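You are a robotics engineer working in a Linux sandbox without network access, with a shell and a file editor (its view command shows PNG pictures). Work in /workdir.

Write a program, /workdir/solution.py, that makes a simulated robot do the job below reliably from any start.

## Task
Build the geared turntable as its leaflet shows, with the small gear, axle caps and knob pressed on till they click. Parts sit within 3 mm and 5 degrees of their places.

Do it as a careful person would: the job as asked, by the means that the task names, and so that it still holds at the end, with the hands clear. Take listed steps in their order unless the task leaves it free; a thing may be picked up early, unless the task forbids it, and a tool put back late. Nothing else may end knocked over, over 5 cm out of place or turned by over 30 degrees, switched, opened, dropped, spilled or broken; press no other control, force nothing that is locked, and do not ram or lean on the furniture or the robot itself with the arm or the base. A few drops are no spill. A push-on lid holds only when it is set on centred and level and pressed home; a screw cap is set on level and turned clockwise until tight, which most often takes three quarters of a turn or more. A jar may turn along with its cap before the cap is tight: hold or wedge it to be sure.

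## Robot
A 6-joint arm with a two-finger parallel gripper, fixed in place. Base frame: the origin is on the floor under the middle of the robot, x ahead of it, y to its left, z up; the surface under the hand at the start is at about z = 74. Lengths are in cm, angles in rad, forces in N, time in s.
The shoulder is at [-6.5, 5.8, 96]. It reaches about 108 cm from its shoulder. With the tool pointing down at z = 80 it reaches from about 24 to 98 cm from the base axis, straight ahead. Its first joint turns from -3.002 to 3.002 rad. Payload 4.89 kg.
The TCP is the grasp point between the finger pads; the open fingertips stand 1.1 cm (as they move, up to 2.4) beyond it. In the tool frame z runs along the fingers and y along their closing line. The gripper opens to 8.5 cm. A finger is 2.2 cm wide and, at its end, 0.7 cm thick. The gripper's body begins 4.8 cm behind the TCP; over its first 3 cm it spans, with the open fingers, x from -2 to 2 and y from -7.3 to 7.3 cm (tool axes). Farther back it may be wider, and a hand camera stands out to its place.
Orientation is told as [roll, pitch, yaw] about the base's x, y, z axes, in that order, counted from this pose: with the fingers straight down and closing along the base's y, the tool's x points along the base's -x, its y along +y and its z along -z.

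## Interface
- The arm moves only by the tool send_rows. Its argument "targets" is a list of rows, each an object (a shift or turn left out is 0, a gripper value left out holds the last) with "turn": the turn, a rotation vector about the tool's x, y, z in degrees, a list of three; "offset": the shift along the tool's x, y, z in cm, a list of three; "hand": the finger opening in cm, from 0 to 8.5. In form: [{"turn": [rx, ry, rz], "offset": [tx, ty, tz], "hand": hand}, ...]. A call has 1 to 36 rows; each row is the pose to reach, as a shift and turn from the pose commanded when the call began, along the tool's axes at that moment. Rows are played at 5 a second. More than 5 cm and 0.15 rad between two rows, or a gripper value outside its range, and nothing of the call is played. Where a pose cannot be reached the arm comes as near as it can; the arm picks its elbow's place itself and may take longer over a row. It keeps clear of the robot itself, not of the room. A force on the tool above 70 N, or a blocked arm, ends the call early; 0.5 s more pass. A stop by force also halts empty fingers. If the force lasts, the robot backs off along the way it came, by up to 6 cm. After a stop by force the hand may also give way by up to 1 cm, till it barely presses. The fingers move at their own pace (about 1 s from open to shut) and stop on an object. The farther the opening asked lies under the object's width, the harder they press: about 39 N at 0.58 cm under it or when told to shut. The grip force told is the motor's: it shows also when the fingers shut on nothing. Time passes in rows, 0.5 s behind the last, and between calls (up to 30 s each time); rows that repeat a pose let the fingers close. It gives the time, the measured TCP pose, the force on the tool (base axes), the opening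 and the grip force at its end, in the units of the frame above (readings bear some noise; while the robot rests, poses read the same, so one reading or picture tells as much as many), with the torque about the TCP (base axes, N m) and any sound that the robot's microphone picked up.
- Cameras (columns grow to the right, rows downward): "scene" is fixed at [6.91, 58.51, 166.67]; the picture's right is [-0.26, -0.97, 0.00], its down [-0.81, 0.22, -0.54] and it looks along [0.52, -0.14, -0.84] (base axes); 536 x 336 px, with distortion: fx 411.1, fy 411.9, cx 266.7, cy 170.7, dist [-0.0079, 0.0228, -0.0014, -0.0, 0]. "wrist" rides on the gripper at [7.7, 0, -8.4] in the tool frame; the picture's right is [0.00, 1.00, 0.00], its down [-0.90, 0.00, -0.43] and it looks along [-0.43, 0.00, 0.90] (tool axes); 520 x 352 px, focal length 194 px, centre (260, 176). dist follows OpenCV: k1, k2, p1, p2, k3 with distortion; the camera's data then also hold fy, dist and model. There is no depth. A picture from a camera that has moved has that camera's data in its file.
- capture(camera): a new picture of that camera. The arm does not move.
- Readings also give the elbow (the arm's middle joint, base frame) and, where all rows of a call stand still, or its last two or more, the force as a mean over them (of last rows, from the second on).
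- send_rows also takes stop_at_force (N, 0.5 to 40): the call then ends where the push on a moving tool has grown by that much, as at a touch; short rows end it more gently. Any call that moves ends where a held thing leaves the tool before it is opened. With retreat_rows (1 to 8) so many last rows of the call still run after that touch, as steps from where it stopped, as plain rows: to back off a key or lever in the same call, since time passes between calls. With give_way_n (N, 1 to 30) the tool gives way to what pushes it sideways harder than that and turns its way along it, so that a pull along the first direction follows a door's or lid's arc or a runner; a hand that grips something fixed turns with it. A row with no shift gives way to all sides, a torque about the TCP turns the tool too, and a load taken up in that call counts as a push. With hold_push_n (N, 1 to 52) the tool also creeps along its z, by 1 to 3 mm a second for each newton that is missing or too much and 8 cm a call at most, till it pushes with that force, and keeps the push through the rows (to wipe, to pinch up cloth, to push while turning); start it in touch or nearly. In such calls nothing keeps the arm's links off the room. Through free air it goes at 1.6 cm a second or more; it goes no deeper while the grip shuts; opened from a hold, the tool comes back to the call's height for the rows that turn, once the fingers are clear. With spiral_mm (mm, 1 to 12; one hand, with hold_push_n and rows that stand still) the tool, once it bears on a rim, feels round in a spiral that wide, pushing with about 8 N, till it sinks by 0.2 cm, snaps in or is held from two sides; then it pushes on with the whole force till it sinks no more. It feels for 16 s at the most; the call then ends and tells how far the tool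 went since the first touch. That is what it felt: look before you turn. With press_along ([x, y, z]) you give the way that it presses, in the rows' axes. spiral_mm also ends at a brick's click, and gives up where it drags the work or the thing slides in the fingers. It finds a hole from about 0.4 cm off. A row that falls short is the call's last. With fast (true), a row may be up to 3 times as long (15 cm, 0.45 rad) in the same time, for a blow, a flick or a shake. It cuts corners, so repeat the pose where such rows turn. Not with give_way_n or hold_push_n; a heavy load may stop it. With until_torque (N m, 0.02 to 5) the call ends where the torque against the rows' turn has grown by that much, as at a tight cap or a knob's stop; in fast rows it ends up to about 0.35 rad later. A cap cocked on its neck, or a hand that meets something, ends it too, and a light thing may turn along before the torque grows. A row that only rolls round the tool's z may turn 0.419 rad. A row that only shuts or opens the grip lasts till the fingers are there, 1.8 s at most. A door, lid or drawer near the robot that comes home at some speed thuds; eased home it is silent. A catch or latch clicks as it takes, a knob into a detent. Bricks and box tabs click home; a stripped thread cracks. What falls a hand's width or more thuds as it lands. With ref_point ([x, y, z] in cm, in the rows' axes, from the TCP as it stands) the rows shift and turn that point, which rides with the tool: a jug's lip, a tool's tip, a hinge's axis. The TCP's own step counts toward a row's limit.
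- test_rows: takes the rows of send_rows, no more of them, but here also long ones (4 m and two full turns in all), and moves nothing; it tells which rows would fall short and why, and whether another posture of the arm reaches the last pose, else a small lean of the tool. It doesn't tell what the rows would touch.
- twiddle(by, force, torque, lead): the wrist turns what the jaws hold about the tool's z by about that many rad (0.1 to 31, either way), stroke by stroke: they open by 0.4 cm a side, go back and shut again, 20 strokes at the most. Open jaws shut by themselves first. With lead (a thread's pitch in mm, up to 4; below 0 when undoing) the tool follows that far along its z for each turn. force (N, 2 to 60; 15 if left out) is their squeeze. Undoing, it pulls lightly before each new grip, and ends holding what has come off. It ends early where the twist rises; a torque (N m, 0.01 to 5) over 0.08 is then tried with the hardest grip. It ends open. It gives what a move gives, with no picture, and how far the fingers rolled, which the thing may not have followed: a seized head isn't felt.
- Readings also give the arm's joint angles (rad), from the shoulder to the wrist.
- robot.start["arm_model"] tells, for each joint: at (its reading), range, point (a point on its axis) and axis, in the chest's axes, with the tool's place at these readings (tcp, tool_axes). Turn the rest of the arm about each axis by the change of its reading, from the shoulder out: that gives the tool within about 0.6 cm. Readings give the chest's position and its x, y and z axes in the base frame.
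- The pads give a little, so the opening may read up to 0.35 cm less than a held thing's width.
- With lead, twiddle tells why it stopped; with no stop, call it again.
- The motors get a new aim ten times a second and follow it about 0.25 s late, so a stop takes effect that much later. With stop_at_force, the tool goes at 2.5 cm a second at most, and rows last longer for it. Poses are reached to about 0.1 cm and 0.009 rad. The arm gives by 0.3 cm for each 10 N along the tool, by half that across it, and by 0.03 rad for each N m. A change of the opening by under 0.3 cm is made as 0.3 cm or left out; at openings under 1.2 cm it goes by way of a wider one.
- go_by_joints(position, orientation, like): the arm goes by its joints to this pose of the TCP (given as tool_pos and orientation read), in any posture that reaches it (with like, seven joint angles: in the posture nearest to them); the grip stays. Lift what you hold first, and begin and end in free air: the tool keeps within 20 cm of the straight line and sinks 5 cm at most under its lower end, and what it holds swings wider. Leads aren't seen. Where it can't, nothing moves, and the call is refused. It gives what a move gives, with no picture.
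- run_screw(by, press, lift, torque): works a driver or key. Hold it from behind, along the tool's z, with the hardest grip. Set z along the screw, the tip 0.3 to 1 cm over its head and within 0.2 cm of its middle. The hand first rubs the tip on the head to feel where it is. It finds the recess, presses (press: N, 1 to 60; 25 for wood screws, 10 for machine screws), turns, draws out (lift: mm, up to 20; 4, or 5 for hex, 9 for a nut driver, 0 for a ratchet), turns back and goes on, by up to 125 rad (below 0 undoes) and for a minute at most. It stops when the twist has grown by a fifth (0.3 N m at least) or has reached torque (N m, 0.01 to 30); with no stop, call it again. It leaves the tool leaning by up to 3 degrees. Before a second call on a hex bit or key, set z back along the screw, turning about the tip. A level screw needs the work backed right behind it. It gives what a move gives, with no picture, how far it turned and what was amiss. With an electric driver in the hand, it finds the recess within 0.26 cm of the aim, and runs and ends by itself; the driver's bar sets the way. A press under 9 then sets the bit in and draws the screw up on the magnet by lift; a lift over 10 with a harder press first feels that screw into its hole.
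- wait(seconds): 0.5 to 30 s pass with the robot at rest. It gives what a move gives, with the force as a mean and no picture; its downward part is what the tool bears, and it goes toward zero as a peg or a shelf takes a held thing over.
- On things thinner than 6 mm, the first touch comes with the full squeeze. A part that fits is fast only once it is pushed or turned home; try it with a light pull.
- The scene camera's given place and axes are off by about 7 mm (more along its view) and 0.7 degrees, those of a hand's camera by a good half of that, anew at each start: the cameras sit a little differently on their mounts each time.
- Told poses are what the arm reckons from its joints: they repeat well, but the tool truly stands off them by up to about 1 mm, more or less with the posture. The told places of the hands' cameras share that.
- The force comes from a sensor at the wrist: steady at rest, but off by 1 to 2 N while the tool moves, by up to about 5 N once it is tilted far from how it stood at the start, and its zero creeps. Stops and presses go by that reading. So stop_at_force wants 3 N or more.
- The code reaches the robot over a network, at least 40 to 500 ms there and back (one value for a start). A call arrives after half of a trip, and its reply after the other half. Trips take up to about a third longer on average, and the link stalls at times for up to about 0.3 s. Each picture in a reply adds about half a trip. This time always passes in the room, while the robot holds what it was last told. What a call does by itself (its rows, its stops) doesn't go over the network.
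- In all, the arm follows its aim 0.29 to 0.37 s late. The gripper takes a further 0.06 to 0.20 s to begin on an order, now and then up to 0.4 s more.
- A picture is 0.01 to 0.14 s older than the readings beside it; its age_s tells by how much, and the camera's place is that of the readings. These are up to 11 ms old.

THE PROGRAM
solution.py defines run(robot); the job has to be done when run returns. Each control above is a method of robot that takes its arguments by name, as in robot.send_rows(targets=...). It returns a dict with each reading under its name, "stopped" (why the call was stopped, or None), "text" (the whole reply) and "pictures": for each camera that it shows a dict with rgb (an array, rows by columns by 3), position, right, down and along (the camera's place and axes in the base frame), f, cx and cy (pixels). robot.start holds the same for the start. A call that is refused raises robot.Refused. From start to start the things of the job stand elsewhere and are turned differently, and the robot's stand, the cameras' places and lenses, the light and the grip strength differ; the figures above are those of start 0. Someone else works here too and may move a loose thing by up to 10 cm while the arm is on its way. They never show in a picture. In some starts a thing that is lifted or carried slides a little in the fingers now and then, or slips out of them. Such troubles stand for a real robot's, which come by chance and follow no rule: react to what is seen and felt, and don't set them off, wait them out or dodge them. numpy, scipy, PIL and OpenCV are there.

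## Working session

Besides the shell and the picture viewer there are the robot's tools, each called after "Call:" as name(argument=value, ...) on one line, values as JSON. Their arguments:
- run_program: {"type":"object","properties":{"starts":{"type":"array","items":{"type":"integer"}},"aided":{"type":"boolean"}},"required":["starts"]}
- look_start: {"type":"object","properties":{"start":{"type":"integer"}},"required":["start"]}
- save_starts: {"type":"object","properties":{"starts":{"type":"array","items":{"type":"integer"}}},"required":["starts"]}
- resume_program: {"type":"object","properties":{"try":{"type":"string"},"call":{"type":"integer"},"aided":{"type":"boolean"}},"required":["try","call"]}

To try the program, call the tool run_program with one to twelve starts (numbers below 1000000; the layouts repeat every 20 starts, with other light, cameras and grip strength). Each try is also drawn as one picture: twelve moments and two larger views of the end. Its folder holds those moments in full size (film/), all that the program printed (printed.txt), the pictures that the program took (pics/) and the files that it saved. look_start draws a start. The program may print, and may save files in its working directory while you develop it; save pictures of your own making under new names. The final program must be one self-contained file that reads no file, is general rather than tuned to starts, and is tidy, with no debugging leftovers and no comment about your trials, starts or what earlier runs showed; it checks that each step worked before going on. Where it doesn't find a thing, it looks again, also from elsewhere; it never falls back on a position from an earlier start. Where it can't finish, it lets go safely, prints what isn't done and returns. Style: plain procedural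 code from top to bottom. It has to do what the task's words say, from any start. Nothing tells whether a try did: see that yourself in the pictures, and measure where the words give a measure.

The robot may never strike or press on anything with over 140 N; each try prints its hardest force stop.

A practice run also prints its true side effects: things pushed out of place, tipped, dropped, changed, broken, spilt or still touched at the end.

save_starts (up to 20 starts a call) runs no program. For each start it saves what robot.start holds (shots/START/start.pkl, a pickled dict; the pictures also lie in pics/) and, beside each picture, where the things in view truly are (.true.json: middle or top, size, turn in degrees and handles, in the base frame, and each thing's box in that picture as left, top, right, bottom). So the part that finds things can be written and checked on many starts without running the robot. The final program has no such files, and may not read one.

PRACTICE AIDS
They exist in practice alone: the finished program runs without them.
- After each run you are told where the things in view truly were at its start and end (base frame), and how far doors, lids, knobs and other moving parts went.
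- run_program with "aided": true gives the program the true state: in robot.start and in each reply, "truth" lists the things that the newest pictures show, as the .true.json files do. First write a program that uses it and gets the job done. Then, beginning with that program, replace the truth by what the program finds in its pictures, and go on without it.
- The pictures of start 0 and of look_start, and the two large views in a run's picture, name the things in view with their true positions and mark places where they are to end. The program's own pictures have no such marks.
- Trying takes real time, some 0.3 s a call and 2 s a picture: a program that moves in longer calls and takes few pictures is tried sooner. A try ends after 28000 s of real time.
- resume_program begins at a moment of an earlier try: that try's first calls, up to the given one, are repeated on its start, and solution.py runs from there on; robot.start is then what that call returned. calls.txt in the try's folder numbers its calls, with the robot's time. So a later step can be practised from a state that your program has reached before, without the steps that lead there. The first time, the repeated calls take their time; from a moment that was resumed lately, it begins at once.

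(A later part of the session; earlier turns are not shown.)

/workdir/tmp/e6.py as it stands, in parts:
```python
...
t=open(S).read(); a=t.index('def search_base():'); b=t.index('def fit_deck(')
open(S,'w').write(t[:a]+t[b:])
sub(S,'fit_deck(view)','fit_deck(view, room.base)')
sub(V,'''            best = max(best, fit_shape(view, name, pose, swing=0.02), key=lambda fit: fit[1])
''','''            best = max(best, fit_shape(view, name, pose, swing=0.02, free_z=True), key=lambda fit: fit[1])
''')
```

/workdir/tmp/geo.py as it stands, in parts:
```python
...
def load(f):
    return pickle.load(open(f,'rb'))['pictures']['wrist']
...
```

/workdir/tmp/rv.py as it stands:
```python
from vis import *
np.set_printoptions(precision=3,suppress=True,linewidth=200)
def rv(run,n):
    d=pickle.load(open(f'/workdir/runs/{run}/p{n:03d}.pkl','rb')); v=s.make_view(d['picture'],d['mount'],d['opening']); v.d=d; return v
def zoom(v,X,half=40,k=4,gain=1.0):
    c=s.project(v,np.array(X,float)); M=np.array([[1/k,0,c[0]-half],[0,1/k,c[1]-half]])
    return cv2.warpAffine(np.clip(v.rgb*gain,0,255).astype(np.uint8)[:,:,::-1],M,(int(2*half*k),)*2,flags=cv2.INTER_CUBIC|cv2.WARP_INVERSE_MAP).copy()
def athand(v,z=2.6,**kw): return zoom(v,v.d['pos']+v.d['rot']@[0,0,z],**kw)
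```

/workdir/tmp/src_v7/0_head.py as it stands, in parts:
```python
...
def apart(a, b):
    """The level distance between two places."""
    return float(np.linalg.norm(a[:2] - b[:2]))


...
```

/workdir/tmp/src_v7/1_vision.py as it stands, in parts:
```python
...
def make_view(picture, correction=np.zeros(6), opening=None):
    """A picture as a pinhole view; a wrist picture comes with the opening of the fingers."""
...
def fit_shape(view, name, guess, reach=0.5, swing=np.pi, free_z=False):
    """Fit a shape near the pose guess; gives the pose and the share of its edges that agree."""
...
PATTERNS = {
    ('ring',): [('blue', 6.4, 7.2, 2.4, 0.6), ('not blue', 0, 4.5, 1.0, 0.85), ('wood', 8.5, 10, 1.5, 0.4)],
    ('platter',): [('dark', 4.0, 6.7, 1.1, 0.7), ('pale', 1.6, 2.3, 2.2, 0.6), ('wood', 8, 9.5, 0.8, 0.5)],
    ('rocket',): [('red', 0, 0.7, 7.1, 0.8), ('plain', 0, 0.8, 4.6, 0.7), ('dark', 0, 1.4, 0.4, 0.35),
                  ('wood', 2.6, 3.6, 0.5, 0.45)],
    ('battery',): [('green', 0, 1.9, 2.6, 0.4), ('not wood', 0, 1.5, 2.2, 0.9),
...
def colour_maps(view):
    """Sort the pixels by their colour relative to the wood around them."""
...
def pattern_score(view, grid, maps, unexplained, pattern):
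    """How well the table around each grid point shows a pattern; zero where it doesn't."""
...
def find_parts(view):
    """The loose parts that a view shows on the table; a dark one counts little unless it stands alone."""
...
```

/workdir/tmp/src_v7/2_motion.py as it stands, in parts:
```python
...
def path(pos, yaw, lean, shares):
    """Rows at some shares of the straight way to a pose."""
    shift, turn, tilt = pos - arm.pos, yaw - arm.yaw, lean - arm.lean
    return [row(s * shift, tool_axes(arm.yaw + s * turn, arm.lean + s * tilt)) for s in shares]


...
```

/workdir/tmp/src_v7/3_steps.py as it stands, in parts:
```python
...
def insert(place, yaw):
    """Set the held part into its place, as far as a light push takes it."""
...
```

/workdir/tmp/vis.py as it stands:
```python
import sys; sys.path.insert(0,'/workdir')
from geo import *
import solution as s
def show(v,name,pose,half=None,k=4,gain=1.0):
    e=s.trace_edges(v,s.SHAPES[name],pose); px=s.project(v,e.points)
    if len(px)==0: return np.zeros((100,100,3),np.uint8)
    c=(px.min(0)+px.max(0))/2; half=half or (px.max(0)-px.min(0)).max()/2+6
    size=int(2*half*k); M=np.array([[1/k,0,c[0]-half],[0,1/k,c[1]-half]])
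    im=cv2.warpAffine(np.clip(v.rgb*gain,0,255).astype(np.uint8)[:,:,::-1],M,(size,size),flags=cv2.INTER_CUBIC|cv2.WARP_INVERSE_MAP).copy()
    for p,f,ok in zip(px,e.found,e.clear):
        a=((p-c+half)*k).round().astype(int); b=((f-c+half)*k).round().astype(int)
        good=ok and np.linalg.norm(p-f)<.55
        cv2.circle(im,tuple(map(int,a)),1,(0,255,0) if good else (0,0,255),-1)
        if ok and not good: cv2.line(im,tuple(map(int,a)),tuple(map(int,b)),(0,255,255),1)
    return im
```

```bash
cd /workdir && cp tmp/solution_final_v7.py solution.py; d=$(ls -d runs/*_start250 | tail -1); echo $d; grep -v "^   \. " $d/log.txt | cut -c1-700 | head -70
```

```text
runs/046_start250
HINT [59.236 32.62  77.718  5.454] 0.8703071672354948
BY TOUCH [np.float64(58.86497465719308), np.float64(32.39281485907536), 104.0] 45.35110522988322
   picture 1 call 3
BASE SEARCH 0.5497390628169986 [59.543 32.254 76.627  5.445] 0.8945783132530121
   picture 2 call 5
CALVIEW [59.428 32.245 76.587  5.444] 0.9066265060240963
   picture 3 call 7
CALVIEW [58.831 32.651 77.533  5.445] 0.9807073954983923
   picture 4 call 9
CALVIEW [59.005 32.498 77.499  5.444] 0.9859649122807017
   picture 5 call 11
CALVIEW [59.581 32.669 77.557  5.442] 0.8966789667896679
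   picture 6 call 13
CALVIEW [59.528 33.102 77.515  5.445] 0.9675090252707581
CAL [ 0.288  0.367 -0.987 -0.003  0.008  0.004] [59.224 32.824 77.6    5.444] 0.21671732856988327
   picture 7 call 15
MAP batt(75,20) bear(54,16) bear(36,48) bear(52,46) cap(19,49) knob(86,15) knob(86,15) plan(27,32) plan(44,37) plan(37,62) ring(82,-1) sun(22,45)
   picture 8 call 17
MAP batt(75,20) bear(54,16) bear(52,46) bear(36,48) cap(19,49) cap(63,48) cap(75,44) knob(86,15) plan(27,32) plan(44,37) plan(37,62) plat(83,35) ring(82,-1) sun(21,45)
   picture 9 call 19
MAP batt(75,20) bear(52,46) bear(36,47) bear(54,16) cap(19,49) cap(63,48) cap(75,44) knob(86,15) plan(27,32) plan(44,37) plan(37,62) plat(83,35) ring(82,-1) sun(21,45)
   picture 10 call 21
MAP batt(75,20) bear(54,16) bear(36,48) bear(52,46) cap(63,48) cap(75,44) cap(19,49) knob(86,15) plan(44,37) plan(27,32) plan(37,62) plat(83,35) ring(82,-1) sun(21,45)
   picture 11 call 23
MAP batt(76,20) bear(55,17) bear(36,48) bear(52,46) cap(75,44) cap(63,48) cap(19,49) knob(38,-0) knob(96,26) knob(86,15) plan(44,37) plan(27,32) plan(37,62) plat(83,35) ring(82,-1) sun(21,45)
   picture 12 call 25
MAP batt(76,20) bear(55,17) bear(36,48) bear(52,46) cap(75,44) cap(63,48) cap(19,49) knob(86,15) knob(37,-4) knob(86,15) knob(38,-0) knob(96,26) plan(44,37) plan(27,32) plan(37,62) plat(83,36) ring(82,-1) sun(21,45)
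LOOSE [('ring', [82.1, -0.5], 0.8), ('platter', [82.9, 35.6], 1.0), ('battery', [75.9, 20.5], 0.74), ('bearing', [54.6, 16.5], 0.64), ('knob', [86.4, 15.2], 0.57), ('knob', [37.2, -4.2], 0.34), ('knob', [86.4, 15.2], 0.6), ('planet', [44.1, 37.4], 0.81), ('cap', [75.2, 43.8], 1.0), ('knob', [37.9, -0.4], 0.33), ('knob', [96.2, 26.0], 0.62), ('cap', [63.1, 47.8], 1.0), ('bearing', [36.2, 47.8], 0.74), ('bearing', [52.1, 46.3], 0.55), ('planet', [26.6, 31.7], 0.64), ('sun', [21.3, 44.8], 0.46), ('cap', [18.7, 49.0], 0.98), ('planet', [36.6, 61.7], 0.57)]
   picture 13 call 27
MAP batt(76,21) bear(87,46) bear(55,17) bear(36,48) bear(52,46) cap(75,44) cap(63,48) cap(19,49) knob(86,15) knob(96,26) knob(37,-4) knob(38,-0) plan(44,37) plan(27,32) plan(37,62) plat(83,36) ring(82,-0) sun(21,45)
SEEK knob [86.404 15.178 74.     0.   ] [86.081 15.227 74.     0.   ] True 1.0
TAKE knob [86.081 15.227 74.     0.   ] yaw 0.18789692345877176 lean 0.0 gap 2.0
   picture 14 call 30
 near [ 0.029 -0.021  0.     0.   ] 0.9861111111111112
   picture 15 call 34
 gripped [-0.003 -0.044 -0.   ] 0.0 0.9649122807017544 w 2.36
   picture 16 call 37
 in hand [-0.023  0.004  0.   ] 0.0 0.9298245614035088
 base [0.062 0.023 0.011 0.001] 0.9820143884892086
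 aligned [-0.003 -0.039  2.71  -5.283]
 LOWERED 1.0903837551288063 None
 SPIRAL 0.1503837551288086 stopped in row 3: it sank and bears again, or is held from two sides; the commanded pose is now the measured one None
 ON TOP 0.18000000000000682 stopped in row 7: the force on the tool changed by as much as was asked; the commanded pose now lies on the row's line, as far along as the tool got
 PRESS 15 0.15000000000000568 None
 PRESS 24 0.04000000000000625 snap
   picture 17 call 50
 base [ 0.012 -0.006  0.015 -0.002] 0.9864406779661017
 CHECK knob [0.033 0.    0.    0.   ] 0.7638888888888888
 TRUE [(array([-0.04,  0.02]), -39.0, 0, np.float64(0.0), 78.7)]
```

```bash
cd /workdir && cat > tmp/t_250.py <<'EOF'
import sys; sys.path.insert(0,'tmp')
from rv import *
import json
from PIL import Image
mount=pickle.load(open('runs/046_start250/p013.pkl','rb'))
def old(n,opening):
    f=f'runs/045_start250/pics/{n:03d}_wrist'; p=json.load(open(f+'.json')); p['rgb']=np.asarray(Image.open(f+'.png').convert('RGB'))
    return s.make_view(p,mount['mount']-[.0,0,0,0,0,0],opening)
ims=[]
for v in (rv('046_start250',11),old(36,3.7),old(38,6),old(41,6),old(49,3.7),old(52,0)):
    m=s.colour_maps(v); X=[95.9,26.1,78]
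    grid=np.array([[[x,y,74.] for x in np.arange(84,108,.25)] for y in np.arange(14,38,.25)])
    un=cv2.erode(v.free,np.ones((5,5),np.uint8)).astype(np.float32)
    out=[]
    for colour,inner,outer,z,share in s.PATTERNS[('rocket',)]:
        sc=s.pattern_score(v,grid,m,un,[(colour,inner,outer,z,1e-6)]); out.append(round(float(sc[46:51,46:51].max()/share),2))
    to=v.origin-[95.9,26.1,74]
    print('slant %.2f'%(np.hypot(*to[:2])/to[2]),'pattern',out,'rocket q %.2f'%s.fit_shape(v,'rocket',[95.9,26.1,74,0],reach=1.2)[1],'knob q %.2f'%s.fit_shape(v,'knob',[95.9,26.1,74,0],reach=1.2)[1],
          [(t.kind,round(t.quality,2)) for t in s.find_parts(v) if s.apart(t.pose,np.array(X))<5])
    a=zoom(v,X,half=65,k=2); w=s.SimpleNamespace(**vars(v)); w.rgb=np.dstack([m['red'],m['wood']*.6,m['dark']])*255
    ims.append(np.vstack([a,zoom(w,X,half=65,k=2)]))
cv2.imwrite('tmp/t_250.png',np.hstack(ims))
EOF
python tmp/t_250.py
```

```text
slant 1.45 pattern [0.0, 0.0, 1.33, 2.03] rocket q 1.00 knob q 0.68 [('knob', 0.62)]
slant 0.70 pattern [1.25, 1.43, 1.95, 2.22] rocket q 1.00 knob q 0.42 [('rocket', 1.0)]
slant 0.70 pattern [1.25, 1.43, 2.0, 2.22] rocket q 1.00 knob q 0.44 [('rocket', 1.0)]
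slant 0.58 pattern [1.25, 1.38, 1.9, 2.22] rocket q 1.00 knob q 0.38 [('rocket', 1.0)]
slant 0.84 pattern [1.25, 1.43, 2.29, 2.22] rocket q 0.91 knob q 0.25 [('rocket', 0.89)]
slant 0.51 pattern [0.0, 0.0, 1.92, 2.22] rocket q 1.00 knob q 0.78 []
```

View /workdir/tmp/t_250.png

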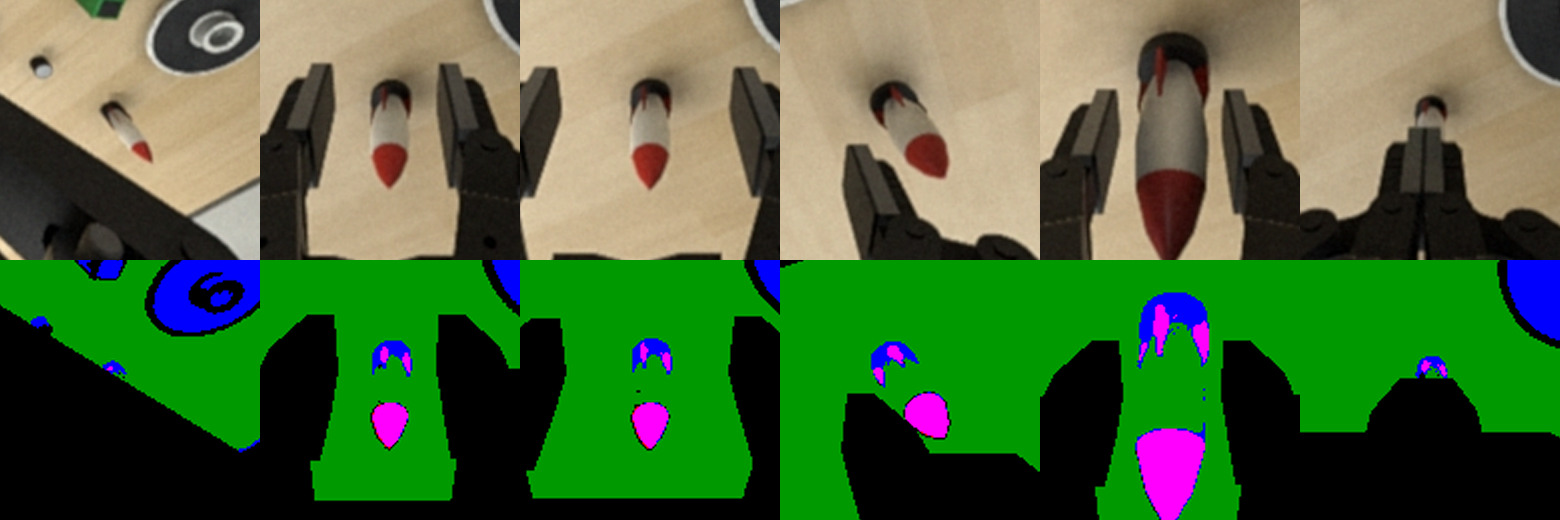

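```bash
cd /workdir && md5sum solution.py tmp/solution_final_v7.py && wc -l src/*.py solution.py && cat mk.sh && ls tries 2>/dev/null | tail -20; ls
```

```text
f9225cf8ff04cee906b5a81ab3f27e77  solution.py
f9225cf8ff04cee906b5a81ab3f27e77  tmp/solution_final_v7.py
    69 src/0_head.py
   540 src/1_vision.py
   185 src/2_motion.py
   930 src/3_steps.py
  1681 solution.py
  3405 total
#!/bin/bash
# mk.sh [extra files]: build solution.py; "final" strips the lines marked #DBG
cd /workdir
if [ "$1" = final ]; then cat src/[0-9]_*.py | grep -v '#DBG' > solution.py
else cat src/[0-9]_*.py "$@" > solution.py; fi
python -m py_compile solution.py
__pycache__
mk.sh
pics
runs
shots
solution.py
src
start0
tmp
```

```bash
cd /workdir && cat src/3_steps.py
```

```text
# ---------------------------------------------------------------------------------------------
# Keeping track of the base, of what is mounted on it and of the loose parts.
# ---------------------------------------------------------------------------------------------
SURVEY_HEIGHT = TABLE + 30.0
# mistaken: sightings that proved to be something else when seen from near by.
room = SimpleNamespace(base=None, mounted=[], loose=[], mistaken=[])


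def on_base(spot, height=0.0):
    """The pose of a place on the base."""
    return np.array([*(room.base[:2] + turned(spot, room.base[3])), DECK + height, room.base[3]])


def among(thing, others):
    """Whether a list has a part of this kind at about this place."""
    return any(thing.kind == other.kind and apart(thing.pose, other.pose) < 1.0 + SIZE[thing.kind][0]
               for other in others)


def mounted_parts():
    """The kind and the pose of each part that is mounted."""
    return [(kind, on_base(spot, SEAT[kind])) for kind, spot in room.mounted]


def top_cover():
    """The uppermost disc that hides the deck, if any."""
    return next((kind for kind, _ in reversed(room.mounted) if kind in ('ring', 'platter')), None)


def obstacles():
    """Everything on the table as upright cylinders (x, y, radius, top)."""
    parts = mounted_parts() + [(thing.kind, thing.pose) for thing in room.loose]
    bodies = [(*pose[:2], SIZE[kind][0], pose[2] + SIZE[kind][1]) for kind, pose in parts]
    pins = [(*on_base(spot)[:2], 0.4, DECK + 2.0) for spot in (*AXLES, KNOB_SHAFT)]
    deck = [(*on_base((x, y))[:2], 1.1, DECK) for x in range(-7, 15) for y in range(-7, 8)]
    return np.array(bodies + pins + deck)


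def held_pose():
    """The pose of the held part's foot."""
    return np.append(arm.pos + arm.rot @ arm.held.offset, arm.yaw + arm.held.turn)


def without(view, bodies):
    """A copy of the view in which some bodies, given as points, are masked out."""
    view = SimpleNamespace(**{**vars(view), 'free': view.free.copy()})
    for points in bodies:
        paint(view.free, project(view, points), 0)
    return view


def scan(view):
    """Bring the list of loose parts up to date with a view."""
    built = [base_points(room.base, 0.4)] + [body_points(*part, 0.2) for part in mounted_parts()]
    view = without(view, built)
    found = [thing for thing in find_parts(view) if apart(thing.pose, SWIVEL) < 110
             and off_ground(thing.pose) < (35 if thing.quality > FAIR_FIT else 12)]
    for thing in room.loose:
        plain_to_see = (np.linalg.norm(thing.pose[:3] - view.origin) < 30
                        and in_sight(view, body_points(thing.kind, thing.pose, 2.0)).all())
        if not plain_to_see and not among(thing, found):
            found.append(thing)
    room.loose = [thing for thing in found if not among(thing, room.mistaken)]
    log_map()  #DBG


def survey(radius):
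    """Look over the table along an arc, as far to each side as parts lie; gives the views."""
    room.mistaken = [thing for thing in room.mistaken if thing.quality < FAIR_FIT]
    views = []
    for way in (1, -1):
        angle = azimuth(room.base) + (0.05 if way > 0 else -0.3)
        while True:
            travel([*(SWIVEL + radius * heading(angle)), SURVEY_HEIGHT], angle, hand=0.0)
            views.append(look())
            scan(views[-1])
            arm.ground += [thing.pose[:2] for thing in room.loose if thing.quality > 0.5]
            left = max(way * (azimuth(xy) - angle) for xy in arm.ground)
            if left < 0.1:
                break
            angle += way * min(left, 0.38)
    return views


def look_over(place, height, opening, turn=0.0, beyond=2.0):
    """A view of a place, with the TCP at some height over the table and a little beyond the place."""
    yaw = azimuth(place) + turn
    xy = place[:2] + beyond * heading(yaw)
    xy = SWIVEL + np.clip(apart(xy, SWIVEL), 33.0, UPRIGHT_REACH) * heading(azimuth(xy))
    travel([*xy, TABLE + height], yaw, hand=opening)
    return look()


def fit_deck(view, guess):
    """Fit the base in the view of a camera whose height is not known well."""
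    best = (guess, 0.0)
    for height in (0.0, 0.7, -0.7, 1.4, -1.4):
        pose, _ = fit_shape(view, 'base', guess + [0, 0, height, 0], reach=3.0, swing=0.06, free_z=True)
        best = max(best, fit_shape(view, 'base', pose, swing=0.02, free_z=True), key=lambda fit: fit[1])
        if best[1] > CLOSE_FIT:
            break
    return best


def search_base():
    """Find the base from above: first where the scene camera shows it, then all along the table."""
    here = azimuth(arm.pos)
    angles = list(here - np.copysign(0.6, here) * np.array([0, 1, 2, -1, 3]))
    scene = make_view(arm.robot.capture(camera='scene')['pictures']['scene'])
    hint, quality = find_base(scene, free_z=True)
    DBG.calls += 1  #DBG
    dbg('HINT', hint, quality)  #DBG
    for angle in ([azimuth(hint)] if quality > FAIR_FIT else []) + angles:
        try:
            travel([*(SWIVEL + 62 * heading(angle)), SURVEY_HEIGHT], angle, hand=0.0)
        except Setback:
            continue
        view = look()
        pose, quality = find_base(view, free_z=True)
        if quality:
            pose, quality = fit_deck(view, pose)
        dbg('BASE SEARCH', angle, pose, quality)  #DBG
        if quality > CLOSE_FIT:
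            room.base = np.array([*pose[:2], DECK, pose[3]])
            return
    raise Setback('it is not to be seen')


def calibrate():
    """Look at the base from several sides to learn just how the wrist camera is mounted."""
    sightings = []
    for turn, back, height in ((0, 0, 28), (-1.7, 1, 23), (-1.2, 5, 12.5), (0.6, 1, 12.5), (1.7, 4, 16)):
        yaw = azimuth(room.base) - 0.2 + turn
        travel([*(room.base[:2] + back * heading(yaw)), TABLE + height], yaw, hand=2.0)
        view = look()
        pose, quality = fit_deck(view, room.base)
        dbg('CALVIEW', pose, quality)  #DBG
        if quality < GOOD_FIT:
            raise Setback('it is not where it was')
        sightings.append((view, trace_edges(view, SHAPES['base'], pose), pose))
        room.base = np.array([*pose[:2], DECK, pose[3]])
        if len(sightings) == 1:
            arm.correction, room.base, _ = fit_camera(sightings)
    correction, base, worst = fit_camera(sightings)
    dbg('CAL', correction, base, worst)  #DBG
    if worst > 0.5:
        raise Setback('the views of it disagree')
    arm.correction, room.base = correction, base


# ---------------------------------------------------------------------------------------------
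# Taking a part from the table.
# ---------------------------------------------------------------------------------------------
# The width between the pads, and the height of the fingertips over the part's foot.
GRIPS = {'knob': (2.4, 0.3), 'battery': (3.0, 1.9), 'sun': (3.3, 0.2), 'bearing': (2.2, 0.15),
         'planet': (4.85, 0.2), 'cap': (1.58, 0.15), 'ring': (0.85, 1.45), 'platter': (4.3, 1.25),
         'rocket': (2.5, 3.4)}
RING_WALL = 6.78
SPARE = 1.3
UPRIGHT_REACH = 85.0


def grasp_point(kind, pose, yaw, lean):
    """Where the TCP has to be to take a part; the ring is taken by its wall."""
    width, height = GRIPS[kind]
    xy = pose[:2] + (RING_WALL * heading(yaw + np.pi / 2) if kind == 'ring' else 0)
    tips = np.array([*xy, pose[2] + height + 1.1 * np.sin(lean)])
    return tips - tip_length(width) * tool_axes(yaw, lean)[:, 2]


def plan_grasp(thing):
    """The pose of the tool that keeps the hand clear; it leans only to reach far."""
    kind, pose, others = thing.kind, thing.pose, obstacles()
    outward = azimuth(pose)
    yaws = outward + np.arange(-2.0, 2.01, 0.125)
    period = SHAPES[kind].period
    if period:
        yaws += wrap(pose[3] + (period / 2 if kind == 'sun' else 0) - yaws, period)
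    plans = []
    for yaw in yaws:
        for lean in (0.0, 0.15, 0.25, 0.35, 0.45, 0.55):
            pos = grasp_point(kind, pose, yaw, lean)
            if within_reach(pos + [0, 0, 10], yaw, lean):
                gap = clearance(pos, yaw, lean, GRIPS[kind][0] + SPARE, others)
                turn_cost = 0.15 if apart(pose, SWIVEL) < UPRIGHT_REACH or kind == 'ring' else 1.0
                cost = 3 * max(0, 1.0 - gap) + turn_cost * abs(yaw - outward) + 2 * lean + 0.5 * (lean > 0)
                plans.append((cost, pos, yaw, lean))
                break
    plan = best_plan(plans)
    if not plan:
        room.mistaken.append(thing)
        raise Setback('it is out of reach')
    return plan


def seek(kind):
    """One of the listed parts of a kind, made sure of from above; None if there is none."""
    for _ in range(8):
        things = [thing for thing in room.loose if thing.kind == kind]
        if not things:
            break
        listed = max(things, key=lambda one: min(one.quality, 0.6) - 0.001 * apart(one.pose, room.base))
        room.loose = [other for other in room.loose if other is not listed]
        view = look_over(listed.pose, 13.7 + 0.5 * SIZE[kind][0], GRIPS[kind][0] + SPARE)
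        scan(view)
        seen = among(listed, room.loose)
        pose, quality = fit_shape(view, kind, listed.pose, reach=1.5)
        dbg('SEEK', kind, listed.pose, pose, seen, quality)  #DBG
        if quality < FAINT_FIT:
            continue
        room.loose = [other for other in room.loose if apart(other.pose, pose) > SIZE[kind][0]]
        thing = SimpleNamespace(kind=kind, pose=pose, quality=quality, inspected=False)
        if plainly_upright(view, kind, pose, quality):
            return thing
        stray = stand_up(kind, pose[:3])
        if stray:
            return stray
        if seen and quality > FAIR_FIT:
            if gaps_to(pose, obstacles()).min() > SIZE[kind][0] + 1.5:
                return thing
            drag_out(kind, pose[:3] + UP * SIZE[kind][1] / 2, SIZE[kind][1] / 2)
            raise Setback('it was hemmed in')
        room.mistaken.append(thing)
    return None


def drag_out(kind, middle, half_height):
    """Draw a part that is hemmed in toward the open, with the shut fingertips on its top."""
    others, radius = obstacles(), SIZE[kind][0]
    in_the_way = others[others[:, 3] > middle[2] - half_height + 0.5]
    best = (np.inf,)
    for way in DIRECTIONS.T[::2]:
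        tight = sum(max(0, radius + 1.5 - gaps_to(middle[:2] + step * way, in_the_way).min(initial=99)) ** 2
                    for step in (0.7, 1.5, 3.0))
        for offset in (RING_WALL,) if kind == 'ring' else (0.0, 0.4, 0.8, 1.2):
            pos = np.array([*(middle[:2] + offset * way), middle[2] + half_height + tip_length(0)])
            for turn in (0.0, 0.4, -0.4, 0.8, -0.8, 1.2, -1.2, 1.6):
                yaw, cost = azimuth(middle) + turn, tight + 0.5 * offset + 0.1 * abs(turn)
                if cost < best[0] and within_reach(pos + 5 * UP, yaw, 0.0):
                    cost += 10 * max(0, 0.3 - clearance(pos - 0.3 * UP, yaw, 0.0, 0.0, others))
                    best = min(best, (cost, pos, yaw, way), key=lambda plan: plan[0])
    arm.lost_at = middle
    if len(best) == 1:
        raise Setback('it is out of reach')
    _, pos, yaw, way = best
    dbg('DRAG', kind, middle, pos, yaw, way, best[0], clearance(pos - 0.3 * UP, yaw, 0.0, 0.0, others))  #DBG
    travel([*pos[:2], max(CRUISE + 2.5, pos[2] + 3.0)], yaw, hand=0.0)
    move(pos + 1.5 * UP, stride=1.0, stop_at_force=6)
    shift_by(-(1.7 + half_height) * UP, stride=0.15, stop_at_force=3.5)
    dbg(' touched', arm.pos - pos, arm.reply['stopped'])  #DBG
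    if arm.reply['stopped']:
        shift_by(-0.15 * UP)
        shift_by([*(3.0 * way), 0], stride=0.4, stop_at_force=15)
        arm.lost_at = middle + [*(2.0 * way), 0]
    rise()


def take(thing):
    """Grip a part, measure how it sits between the fingers and lift it."""
    kind, (width, height) = thing.kind, GRIPS[thing.kind]
    pos, yaw, lean = plan_grasp(thing)
    dbg('TAKE', kind, thing.pose, 'yaw', yaw, 'lean', lean, 'gap', clearance(pos, yaw, lean, width + SPARE, obstacles()))  #DBG
    middle = thing.pose[:3] + UP * SIZE[kind][1] / 2
    if clearance(pos, yaw, lean, width + SPARE, obstacles()) < 0:
        drag_out(kind, middle, SIZE[kind][1] / 2)
        raise Setback('it was hemmed in')
    travel([*pos[:2], CRUISE + 2.5], yaw, lean, width + SPARE)
    move(pos + [0, 0, SIZE[kind][1] - height + 1.0], stride=1.0, stop_at_force=8)
    view = look()
    pose, quality = fit_shape(view, kind, thing.pose, reach=0.5, swing=0.1)
    dbg(' near', pose - thing.pose, quality)  #DBG
    fits = quality > FAINT_FIT if thing.inspected else plainly_upright(view, kind, pose, quality)
    if arm.reply['stopped'] or not fits:
        room.mistaken.append(thing)
        arm.lost_at = thing.pose[:3]
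        raise Setback('it does not stand where it was seen')
    pos = grasp_point(kind, pose, yaw, lean)
    move([*pos[:2], arm.pos[2]], yaw, lean)
    shift_by(pos - arm.pos, stride=0.5, stop_at_force=6)
    if arm.pos[2] > pos[2] + 0.3:
        drag_out(kind, middle, SIZE[kind][1] / 2)
        raise Setback('the fingers met something')
    set_hand(0)
    view = look()
    across = arm.rot[:2, 1]
    pose[:2] += across * np.dot(across, arm.pos[:2] - pos[:2])
    gripped, quality = fit_shape(view, kind, pose, reach=0.3, swing=0.1)
    dbg(' gripped', arm.rot.T @ (gripped - pose)[:3], (gripped - pose)[3], quality, 'w', arm.opening)  #DBG
    if abs(arm.opening - width) > 0.3 or quality < FAINT_FIT:
        set_hand(width + SPARE)
        arm.lost_at = pose[:3]
        raise Setback('the grip missed')
    if kind == 'ring':
        gripped[3] = ring_phase(view, gripped)
    arm.held = SimpleNamespace(kind=kind, width=arm.opening, sag=0.0, turn=gripped[3] - arm.yaw,
                               offset=arm.rot.T @ (gripped[:3] - arm.pos))
    arm.ground.append(gripped[:2])
    rise()


def let_go():
    """Open the fingers a little and rise."""
    arm.held = None
    set_hand(arm.opening + 1.0)
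    rise()


def free_place(lean):
    """A near place among the other things with room for the held part and the hand, and the yaw there."""
    others, radius = obstacles(), max(SIZE[arm.held.kind][0], arm.held.sag)
    best = (np.inf, None, None)
    for xy in np.dstack(np.meshgrid(np.arange(-30, 100, 2.0), np.arange(-90, 90, 2.0))).reshape(-1, 2):
        if not 42 < apart(xy, SWIVEL) < UPRIGHT_REACH or off_ground(xy) > 0:
            continue
        gap = gaps_to(xy, others).min() - radius
        place_cost = 0.02 * apart(xy, held_pose()) + 0.1 * max(0, 5.0 - gap) ** 2 + 20 * max(0, 1.0 - gap)
        for turn in np.array([0, 1, -1, 2, -2, 3, -3]) * (0.2 if lean < -0.5 else 0.5):
            yaw = azimuth(xy) + turn
            pos = np.array([*xy, TABLE + min(arm.held.sag, 1.0)]) - tool_axes(yaw, lean) @ arm.held.offset
            cost = place_cost + 0.15 * abs(turn)
            if cost < best[0] and within_reach(pos + [0, 0, 10], yaw, lean):
                wrist = pos - 25.0 * tool_axes(yaw, lean)[:, 2]
                outside = max(0, off_ground(wrist)) * (lean < -0.5)
< truncated lines 326-566 >
...thing:
            views = survey(radius)
            thing = seek(kind) or retrieve(kind, views, room.base, 70)
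        if not thing and radius == 50:
            thing = find_lost(kind, on_base(DECK_MIDDLE)) or seek(kind)
    arm.lost_at = None
    if not thing:
        room.mistaken = []
        raise Setback('none is to be found')
    return thing


def fetch(kind):
    """Take a part with the tool upright; one that needs a leaning tool is first stood nearer."""
    take(locate(kind))
    if arm.lean > 0.07:
        put_down(arm.lean)
        take(locate(kind))
    if arm.lean > 0.07:
        raise Setback('it cannot be taken from above')


# ---------------------------------------------------------------------------------------------
# Mounting a part.
# ---------------------------------------------------------------------------------------------
# Heights of a part's foot over the deck: where it first meets its place, and where it is home.
MEET = {'knob': 1.4, 'battery': 0.0, 'sun': 1.4, 'bearing': 1.95, 'planet': 1.3, 'cap': 1.95,
        'ring': 1.25, 'platter': 3.0, 'rocket': 5.0}
SEAT = {'knob': 0.1, 'battery': -1.6, 'sun': 0.1, 'bearing': 0.1, 'planet': 0.1, 'cap': 1.3,
        'ring': 0.0, 'platter': 2.4, 'rocket': 3.5}
PRESS_FITS = ('knob', 'sun', 'bearing', 'cap')
HARDEST_PRESS = 51


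def sight_base(view):
    """Measure anew where the base is, by its deck or else by the disc that covers the deck.

    Tells whether it was near its old place; if not, it is searched for in the whole view.
    """
    cover = top_cover()
    bodies = [body_points(*part, 0.1) for part in mounted_parts() if part[0] not in ('ring', 'platter')]
    view = without(view, bodies if cover != 'platter' else [])
    if cover:
        pose, quality = fit_shape(view, cover, on_base(MIDDLE, SEAT[cover]), reach=1.0)
    else:
        pose, quality = fit_shape(view, 'base', room.base, reach=0.7, swing=0.03, free_z=True)
    dbg(' base', pose - room.base, quality)  #DBG
    near = quality > 0.42 if cover else quality > GOOD_FIT and abs(pose[2] - DECK) < 1.0
    if not near:
        pose, quality = find_base(view, 'covered base' if cover else 'base')
        dbg(' base found', pose, quality)  #DBG
    if near or quality > GOOD_FIT:
        room.base = np.array([*pose[:2], DECK, pose[3]])
    return near


def check_grip(view):
    """Make sure that the held part has not slid between the fingers."""
    expected = held_pose()
    pose, quality = fit_shape(view, arm.held.kind, expected, reach=0.4, swing=0.1)
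    dbg(' in hand', arm.rot.T @ (pose - expected)[:3], (pose - expected)[3], quality)  #DBG
    if quality < FAINT_FIT or apart(pose, expected) > 0.13:
        raise Setback('it slid between the fingers')
    arm.held.turn += pose[3] - expected[3]


def mounting_yaw(spot, direction=None, period=None):
    """A yaw that keeps the hand clear; it also turns the held part to a direction, if one is given."""
    kind = arm.held.kind
    place = on_base(spot, SEAT[kind])
    yaws = azimuth(place) + np.arange(-2.0, 2.01, 0.125)
    if period:
        yaws += wrap(direction - arm.held.turn - yaws, period)
    others = obstacles()
    others = others[np.linalg.norm(others[:, :2] - place[:2], axis=1) > 0.1]

    def cost(yaw):
        pos = place[:3] - tool_axes(yaw) @ arm.held.offset
        gap = clearance(pos, yaw, 0.0, arm.opening + 1.0, others)
        return 3 * max(0, 1.0 - gap) + 0.15 * abs(yaw - azimuth(place))

    return min(yaws, key=cost)


def hover(spot, yaw):
    """Hold the part near its place and measure the base; gives the view."""
    kind = arm.held.kind
    first = (6.5, 7.0) if kind == 'platter' else (4.0, 0.0)
    for beyond, height in (first, first, (9.0, 16.0), first):
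        carry_to([*(on_base(spot)[:2] + beyond * heading(yaw)), CRUISE + height], yaw)
        view = look()
        check_grip(view)
        view = without(view, [] if kind == 'ring' else [body_points(kind, held_pose(), 0.1)])
        if sight_base(view) and (beyond, height) == first:
            return view
    raise Setback('the base is not to be seen')


def tooth_direction(view, kind, spot):
    """The direction of a tooth of a mounted gear, and how well the gear was seen."""
    pose, quality = fit_shape(view, kind, on_base(spot, SEAT[kind]), reach=0.2)
    dbg(' teeth', kind, pose - on_base(spot), quality)  #DBG
    return pose[3], quality


def required_turn(view, spot):
    """The direction in which the held part has to point, and after which turn that repeats."""
    if arm.held.kind == 'battery':
        return room.base[3], np.pi / 2
    if arm.held.kind == 'planet':
        sun, _ = tooth_direction(view, 'sun', MIDDLE)
        outward = room.base[3] + np.arctan2(spot[1], spot[0])
        mesh = SUN_TEETH * (outward - sun) - np.pi
        return outward + np.pi + mesh / PLANET_TEETH, 2 * np.pi / PLANET_TEETH
    if arm.held.kind == 'ring':
        total = 0
        for axle, angle in zip(AXLES, AXLE_ANGLES):
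            planet, quality = tooth_direction(view, 'planet', axle)
            outward = room.base[3] + angle
            mesh = RING_TEETH * outward - PLANET_TEETH * (outward - planet) + np.pi
            total += quality ** 2 * np.exp(1j * mesh)
            dbg('  ring wants', np.degrees(wrap(RING_TEETH * outward - PLANET_TEETH * (outward - planet) + np.pi) / 48))  #DBG
        return np.angle(total) / RING_TEETH, 2 * np.pi / RING_TEETH
    return None, None


def height_over_seat():
    return held_pose()[2] - DECK - SEAT[arm.held.kind]


def lower():
    """Lower the held part until it bears."""
    shift_by([0, 0, -height_over_seat() - 0.25], stride=0.15, stop_at_force=4)
    dbg(' LOWERED', height_over_seat(), arm.reply.get('heard'))  #DBG


def feel_round():
    """Spiral under a light push until the held part sinks."""
    send([{}] * 3, hold_push_n=10, spiral_mm=3)
    dbg(' SPIRAL', height_over_seat(), arm.reply['stopped'], arm.reply.get('heard'))  #DBG


def twist(teeth):
    """Turn the held gear to and fro about its own axis under a light push, so that it meshes."""
    swing = np.degrees(np.pi / teeth)
    rows = [{'turn': [0, 0, 0.3 * step * swing]} for step in (1, 2, 3, 2, 1, 0, -1, -2, -3, -2, -1, 0, 0)]
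    send(rows, hold_push_n=4, ref_point=arm.held.offset.tolist())
    dbg(' TWIST', height_over_seat(), arm.reply['stopped'], arm.reply.get('heard'))  #DBG


def insert(place, yaw):
    """Set the held part into its place, as far as a light push takes it."""
    kind, arm.clicked = arm.held.kind, False
    carry_to([*place[:2], DECK + max(MEET[kind] + 0.6, 2.8)], yaw, stride=1.5)
    dbg(' aligned', held_pose() - place)  #DBG
    lower()
    if kind in PRESS_FITS:
        if height_over_seat() > 0.15:
            feel_round()
            if not arm.reply['stopped']:
                raise Setback('it does not find its pin')
        return
    for _ in range(2):
        if height_over_seat() > 0.2:
            feel_round()
        if height_over_seat() > 0.2 and kind in ('planet', 'ring'):
            twist(PLANET_TEETH if kind == 'planet' else RING_TEETH)
    if height_over_seat() > 0.2:
        raise Setback('it does not go in')


def press_home(kind, foot):
    """Press a part that sits on its pin home with the fingertips; the force rises only while it sticks."""
    top = DECK + SEAT[kind] + SIZE[kind][1]
    opening = 1.2 if kind == 'bearing' else 0.0
    move([*foot[:2], foot[2] + SIZE[kind][1] + 0.9 + tip_length(opening)], stride=1.0)
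    set_hand(opening)
    shift_by([0, 0, top + tip_length(opening) - 0.4 - arm.pos[2]], stride=0.2, stop_at_force=4)
    dbg(' ON TOP', arm.pos[2] - tip_length(opening) - top, arm.reply['stopped'])  #DBG
    home, force, over = False, 15, arm.pos[2] - tip_length(opening) - top
    while not home and over > -0.3 and force <= HARDEST_PRESS:
        send([{}] * 8, hold_push_n=force, give_way_n=2)
        before, over = over, arm.pos[2] - tip_length(opening) - top
        dbg(' PRESS', force, over, arm.reply.get('heard'))  #DBG
        stuck = before - over < 0.2
        home = -0.3 < over < 0.15 and (arm.clicked or (stuck and (kind == 'bearing' or force == HARDEST_PRESS)))
        force += 9 * stuck
    rise()
    if not home:
        arm.lost_at = foot[:3]
        raise Setback('it does not go home')


def look_at_place(kind, spot, turn):
    """A slanting view of a place on the base, which is measured anew."""
    yaw = arm.yaw + turn * np.sign(azimuth(room.base) - arm.yaw)
    height = max(arm.pos[2], CRUISE + 2.5, DECK + SEAT[kind] + SIZE[kind][1] + 4.0)
    travel([*(on_base(spot)[:2] + 4.0 * heading(yaw)), height], yaw)
    view = look()
    if kind not in ('ring', 'platter'):
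        sight_base(view)
    return view


def pose_on_pin(kind, spot):
    """The pose of a part that sits somewhere on its pin, or None."""
    view = look_at_place(kind, spot, 0.0)
    places = [on_base(spot, height) for height in np.linspace(SEAT[kind], MEET[kind], 5)]
    fits = [fit_shape(view, kind, place, reach=0.15) for place in places]
    pose, quality = max(fits, key=lambda fit: fit[1])
    dbg(' ON PIN?', pose - places[0], quality)  #DBG
    if quality < GOOD_FIT or apart(pose, places[0]) > 0.3 or upturned(view, kind, pose):
        return None
    return on_base(spot, MEET[kind])


def check_mounted(kind, spot):
    """Make sure that a part sits in its place, looking from another side if need be."""
    large = kind in ('ring', 'platter')
    for turn in (0.0, 1.3, 1.3):
        view = look_at_place(kind, spot, turn)
        place = on_base(spot, SEAT[kind])
        pose, quality = fit_shape(view, kind, place, reach=0.6)
        dbg(' CHECK', kind, pose - place, quality)  #DBG
        log_truth(kind, place)  #DBG
        if quality > (FAINT_FIT if large else 0.48) and apart(pose, place) < (0.8 if large else 0.35):
            room.mounted.append((kind, spot))
            return
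    arm.lost_at = place[:3]
    raise Setback('it is not seen in its place')


def set_in(kind, spot):
    """Fetch a part, set it into its place and let go; gives its pose."""
    fetch(kind)
    view = hover(spot, mounting_yaw(spot))
    place = on_base(spot, SEAT[kind])
    yaw = mounting_yaw(spot, *required_turn(view, spot))
    if abs(yaw - arm.yaw) > 0.3:
        carry_to([*place[:2], CRUISE], yaw)
    insert(place, yaw)
    pose, arm.held = held_pose(), None
    set_hand(arm.opening + 1.0)
    return pose


def mount(kind, spot):
    """One step of the leaflet; a part that an earlier attempt left on its pin is only pressed home."""
    foot = None
    if kind in PRESS_FITS and arm.lost_at is not None and apart(arm.lost_at, on_base(spot)) < 3.0:
        foot = pose_on_pin(kind, spot)
    if foot is None:
        foot = set_in(kind, spot)
    if kind in PRESS_FITS:
        press_home(kind, foot)
    check_mounted(kind, spot)
    arm.lost_at = None


def fit_platter(view):
    """The pose of the mounted platter, and how well it was seen."""
    return fit_shape(view, 'platter', on_base(MIDDLE, SEAT['platter']), reach=0.6)


def off_axis():
    """The platter's offset from the axis of the base, from a view that shows the base's whole rim."""
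    for turn in (0.0, 1.3, -1.3):
        view = look_over(on_base(DECK_MIDDLE), 27.0, GRIPS['rocket'][0] + SPARE, turn)
        sight_base(view)
        platter, seen = fit_platter(view)
        view = without(view, [body_points(*part, 0.15) for part in mounted_parts()])
        base, quality = fit_shape(view, 'covered base', room.base, reach=0.6, swing=0.03)
        dbg(' OFF AXIS', platter[:2] - base[:2], seen, quality)  #DBG
        if min(seen, quality) > GOOD_FIT:
            return platter[:2] - base[:2]
    raise Setback('the base is not to be seen')


def draw_stack(shift):
    """Take hold of the mounted rocket and draw it along until the platter has moved by a level shift."""
    pos = grasp_point('rocket', on_base(MIDDLE, SEAT['rocket']), arm.yaw, 0.0)
    above = pos + 7.0 * UP
    move(above, lean=0.0)
    shift_by(pos - arm.pos, stride=0.5, stop_at_force=4)
    if not arm.reply['stopped']:
        target = fit_platter(look())[0][:2] + shift
        set_hand(0)
        for _ in range(4):
            platter, seen = fit_platter(look())
            dbg(' DRAW', target - platter[:2], seen)  #DBG
            if arm.reply['stopped'] or seen < GOOD_FIT or apart(platter, target) < 0.06:
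                break
            shift_by([*(target - platter[:2]), 0], stop_at_force=5)
        set_hand(GRIPS['rocket'][0] + SPARE)
    move([*arm.pos[:2], above[2]], stride=2.0)


def centre_stack():
    """Ring and platter have some play on the gears: bring them onto the axis of the base."""
    offset = off_axis()
    if np.linalg.norm(offset) > 0.1:
        draw_stack(-offset)
        offset = off_axis()
    if np.linalg.norm(offset) > 0.15:
        raise Setback('it lies off the axis')


# ---------------------------------------------------------------------------------------------
# The job.
# ---------------------------------------------------------------------------------------------
STEPS = ([('knob', KNOB_SHAFT), ('battery', BAY), ('sun', MIDDLE)]
         + [(kind, axle) for kind in ('bearing', 'planet', 'cap') for axle in AXLES]
         + [('ring', MIDDLE), ('platter', MIDDLE), ('rocket', MIDDLE)])


def free_hand():
    """Stand whatever is held on the table, rise and look what has changed."""
    for _ in range(3):
        try:
            if arm.held:
                put_down(arm.lean)
            move([*arm.pos[:2], max(arm.pos[2], CRUISE + 7.0)], stride=2.0)
            if room.base is not None and arm.lost_at is None:
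                scan(look())
            return
        except (Setback, arm.robot.Refused) as reason:
            print(f'Freeing the hand: {reason}')


def attempt(what, tries, step, *arguments):
    """Try a step a few times; tells whether it worked."""
    for _ in range(tries):
        try:
            step(*arguments)
            return True
        except (Setback, arm.robot.Refused) as reason:
            print(f'{what}: {reason}')
            dbg('SETBACK', what, reason)  #DBG
            free_hand()
    return False


def survey_kit():
    """Find the base, calibrate the wrist camera on it and list the loose parts."""
    search_base()
    arm.ground += list(base_points(room.base)[:4, :2])
    calibrate()
    survey(50)


def run(robot):
    arm.robot = robot
    note(robot.start)
    arm.ground = [arm.pos[:2]]
    if not attempt('base', 5, survey_kit):
        print('Not done: the base was not found, nothing is built.')
        return
    for number, (kind, spot) in enumerate(STEPS):
        if not attempt(kind, 14, mount, kind, spot):
            print('Not done:', ', '.join(kind for kind, _ in STEPS[number:]))
            return
    if not attempt('platter', 5, centre_stack):
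        print('Not done: the platter is not centred on the base.')
        return
    print('The turntable is built.')
```

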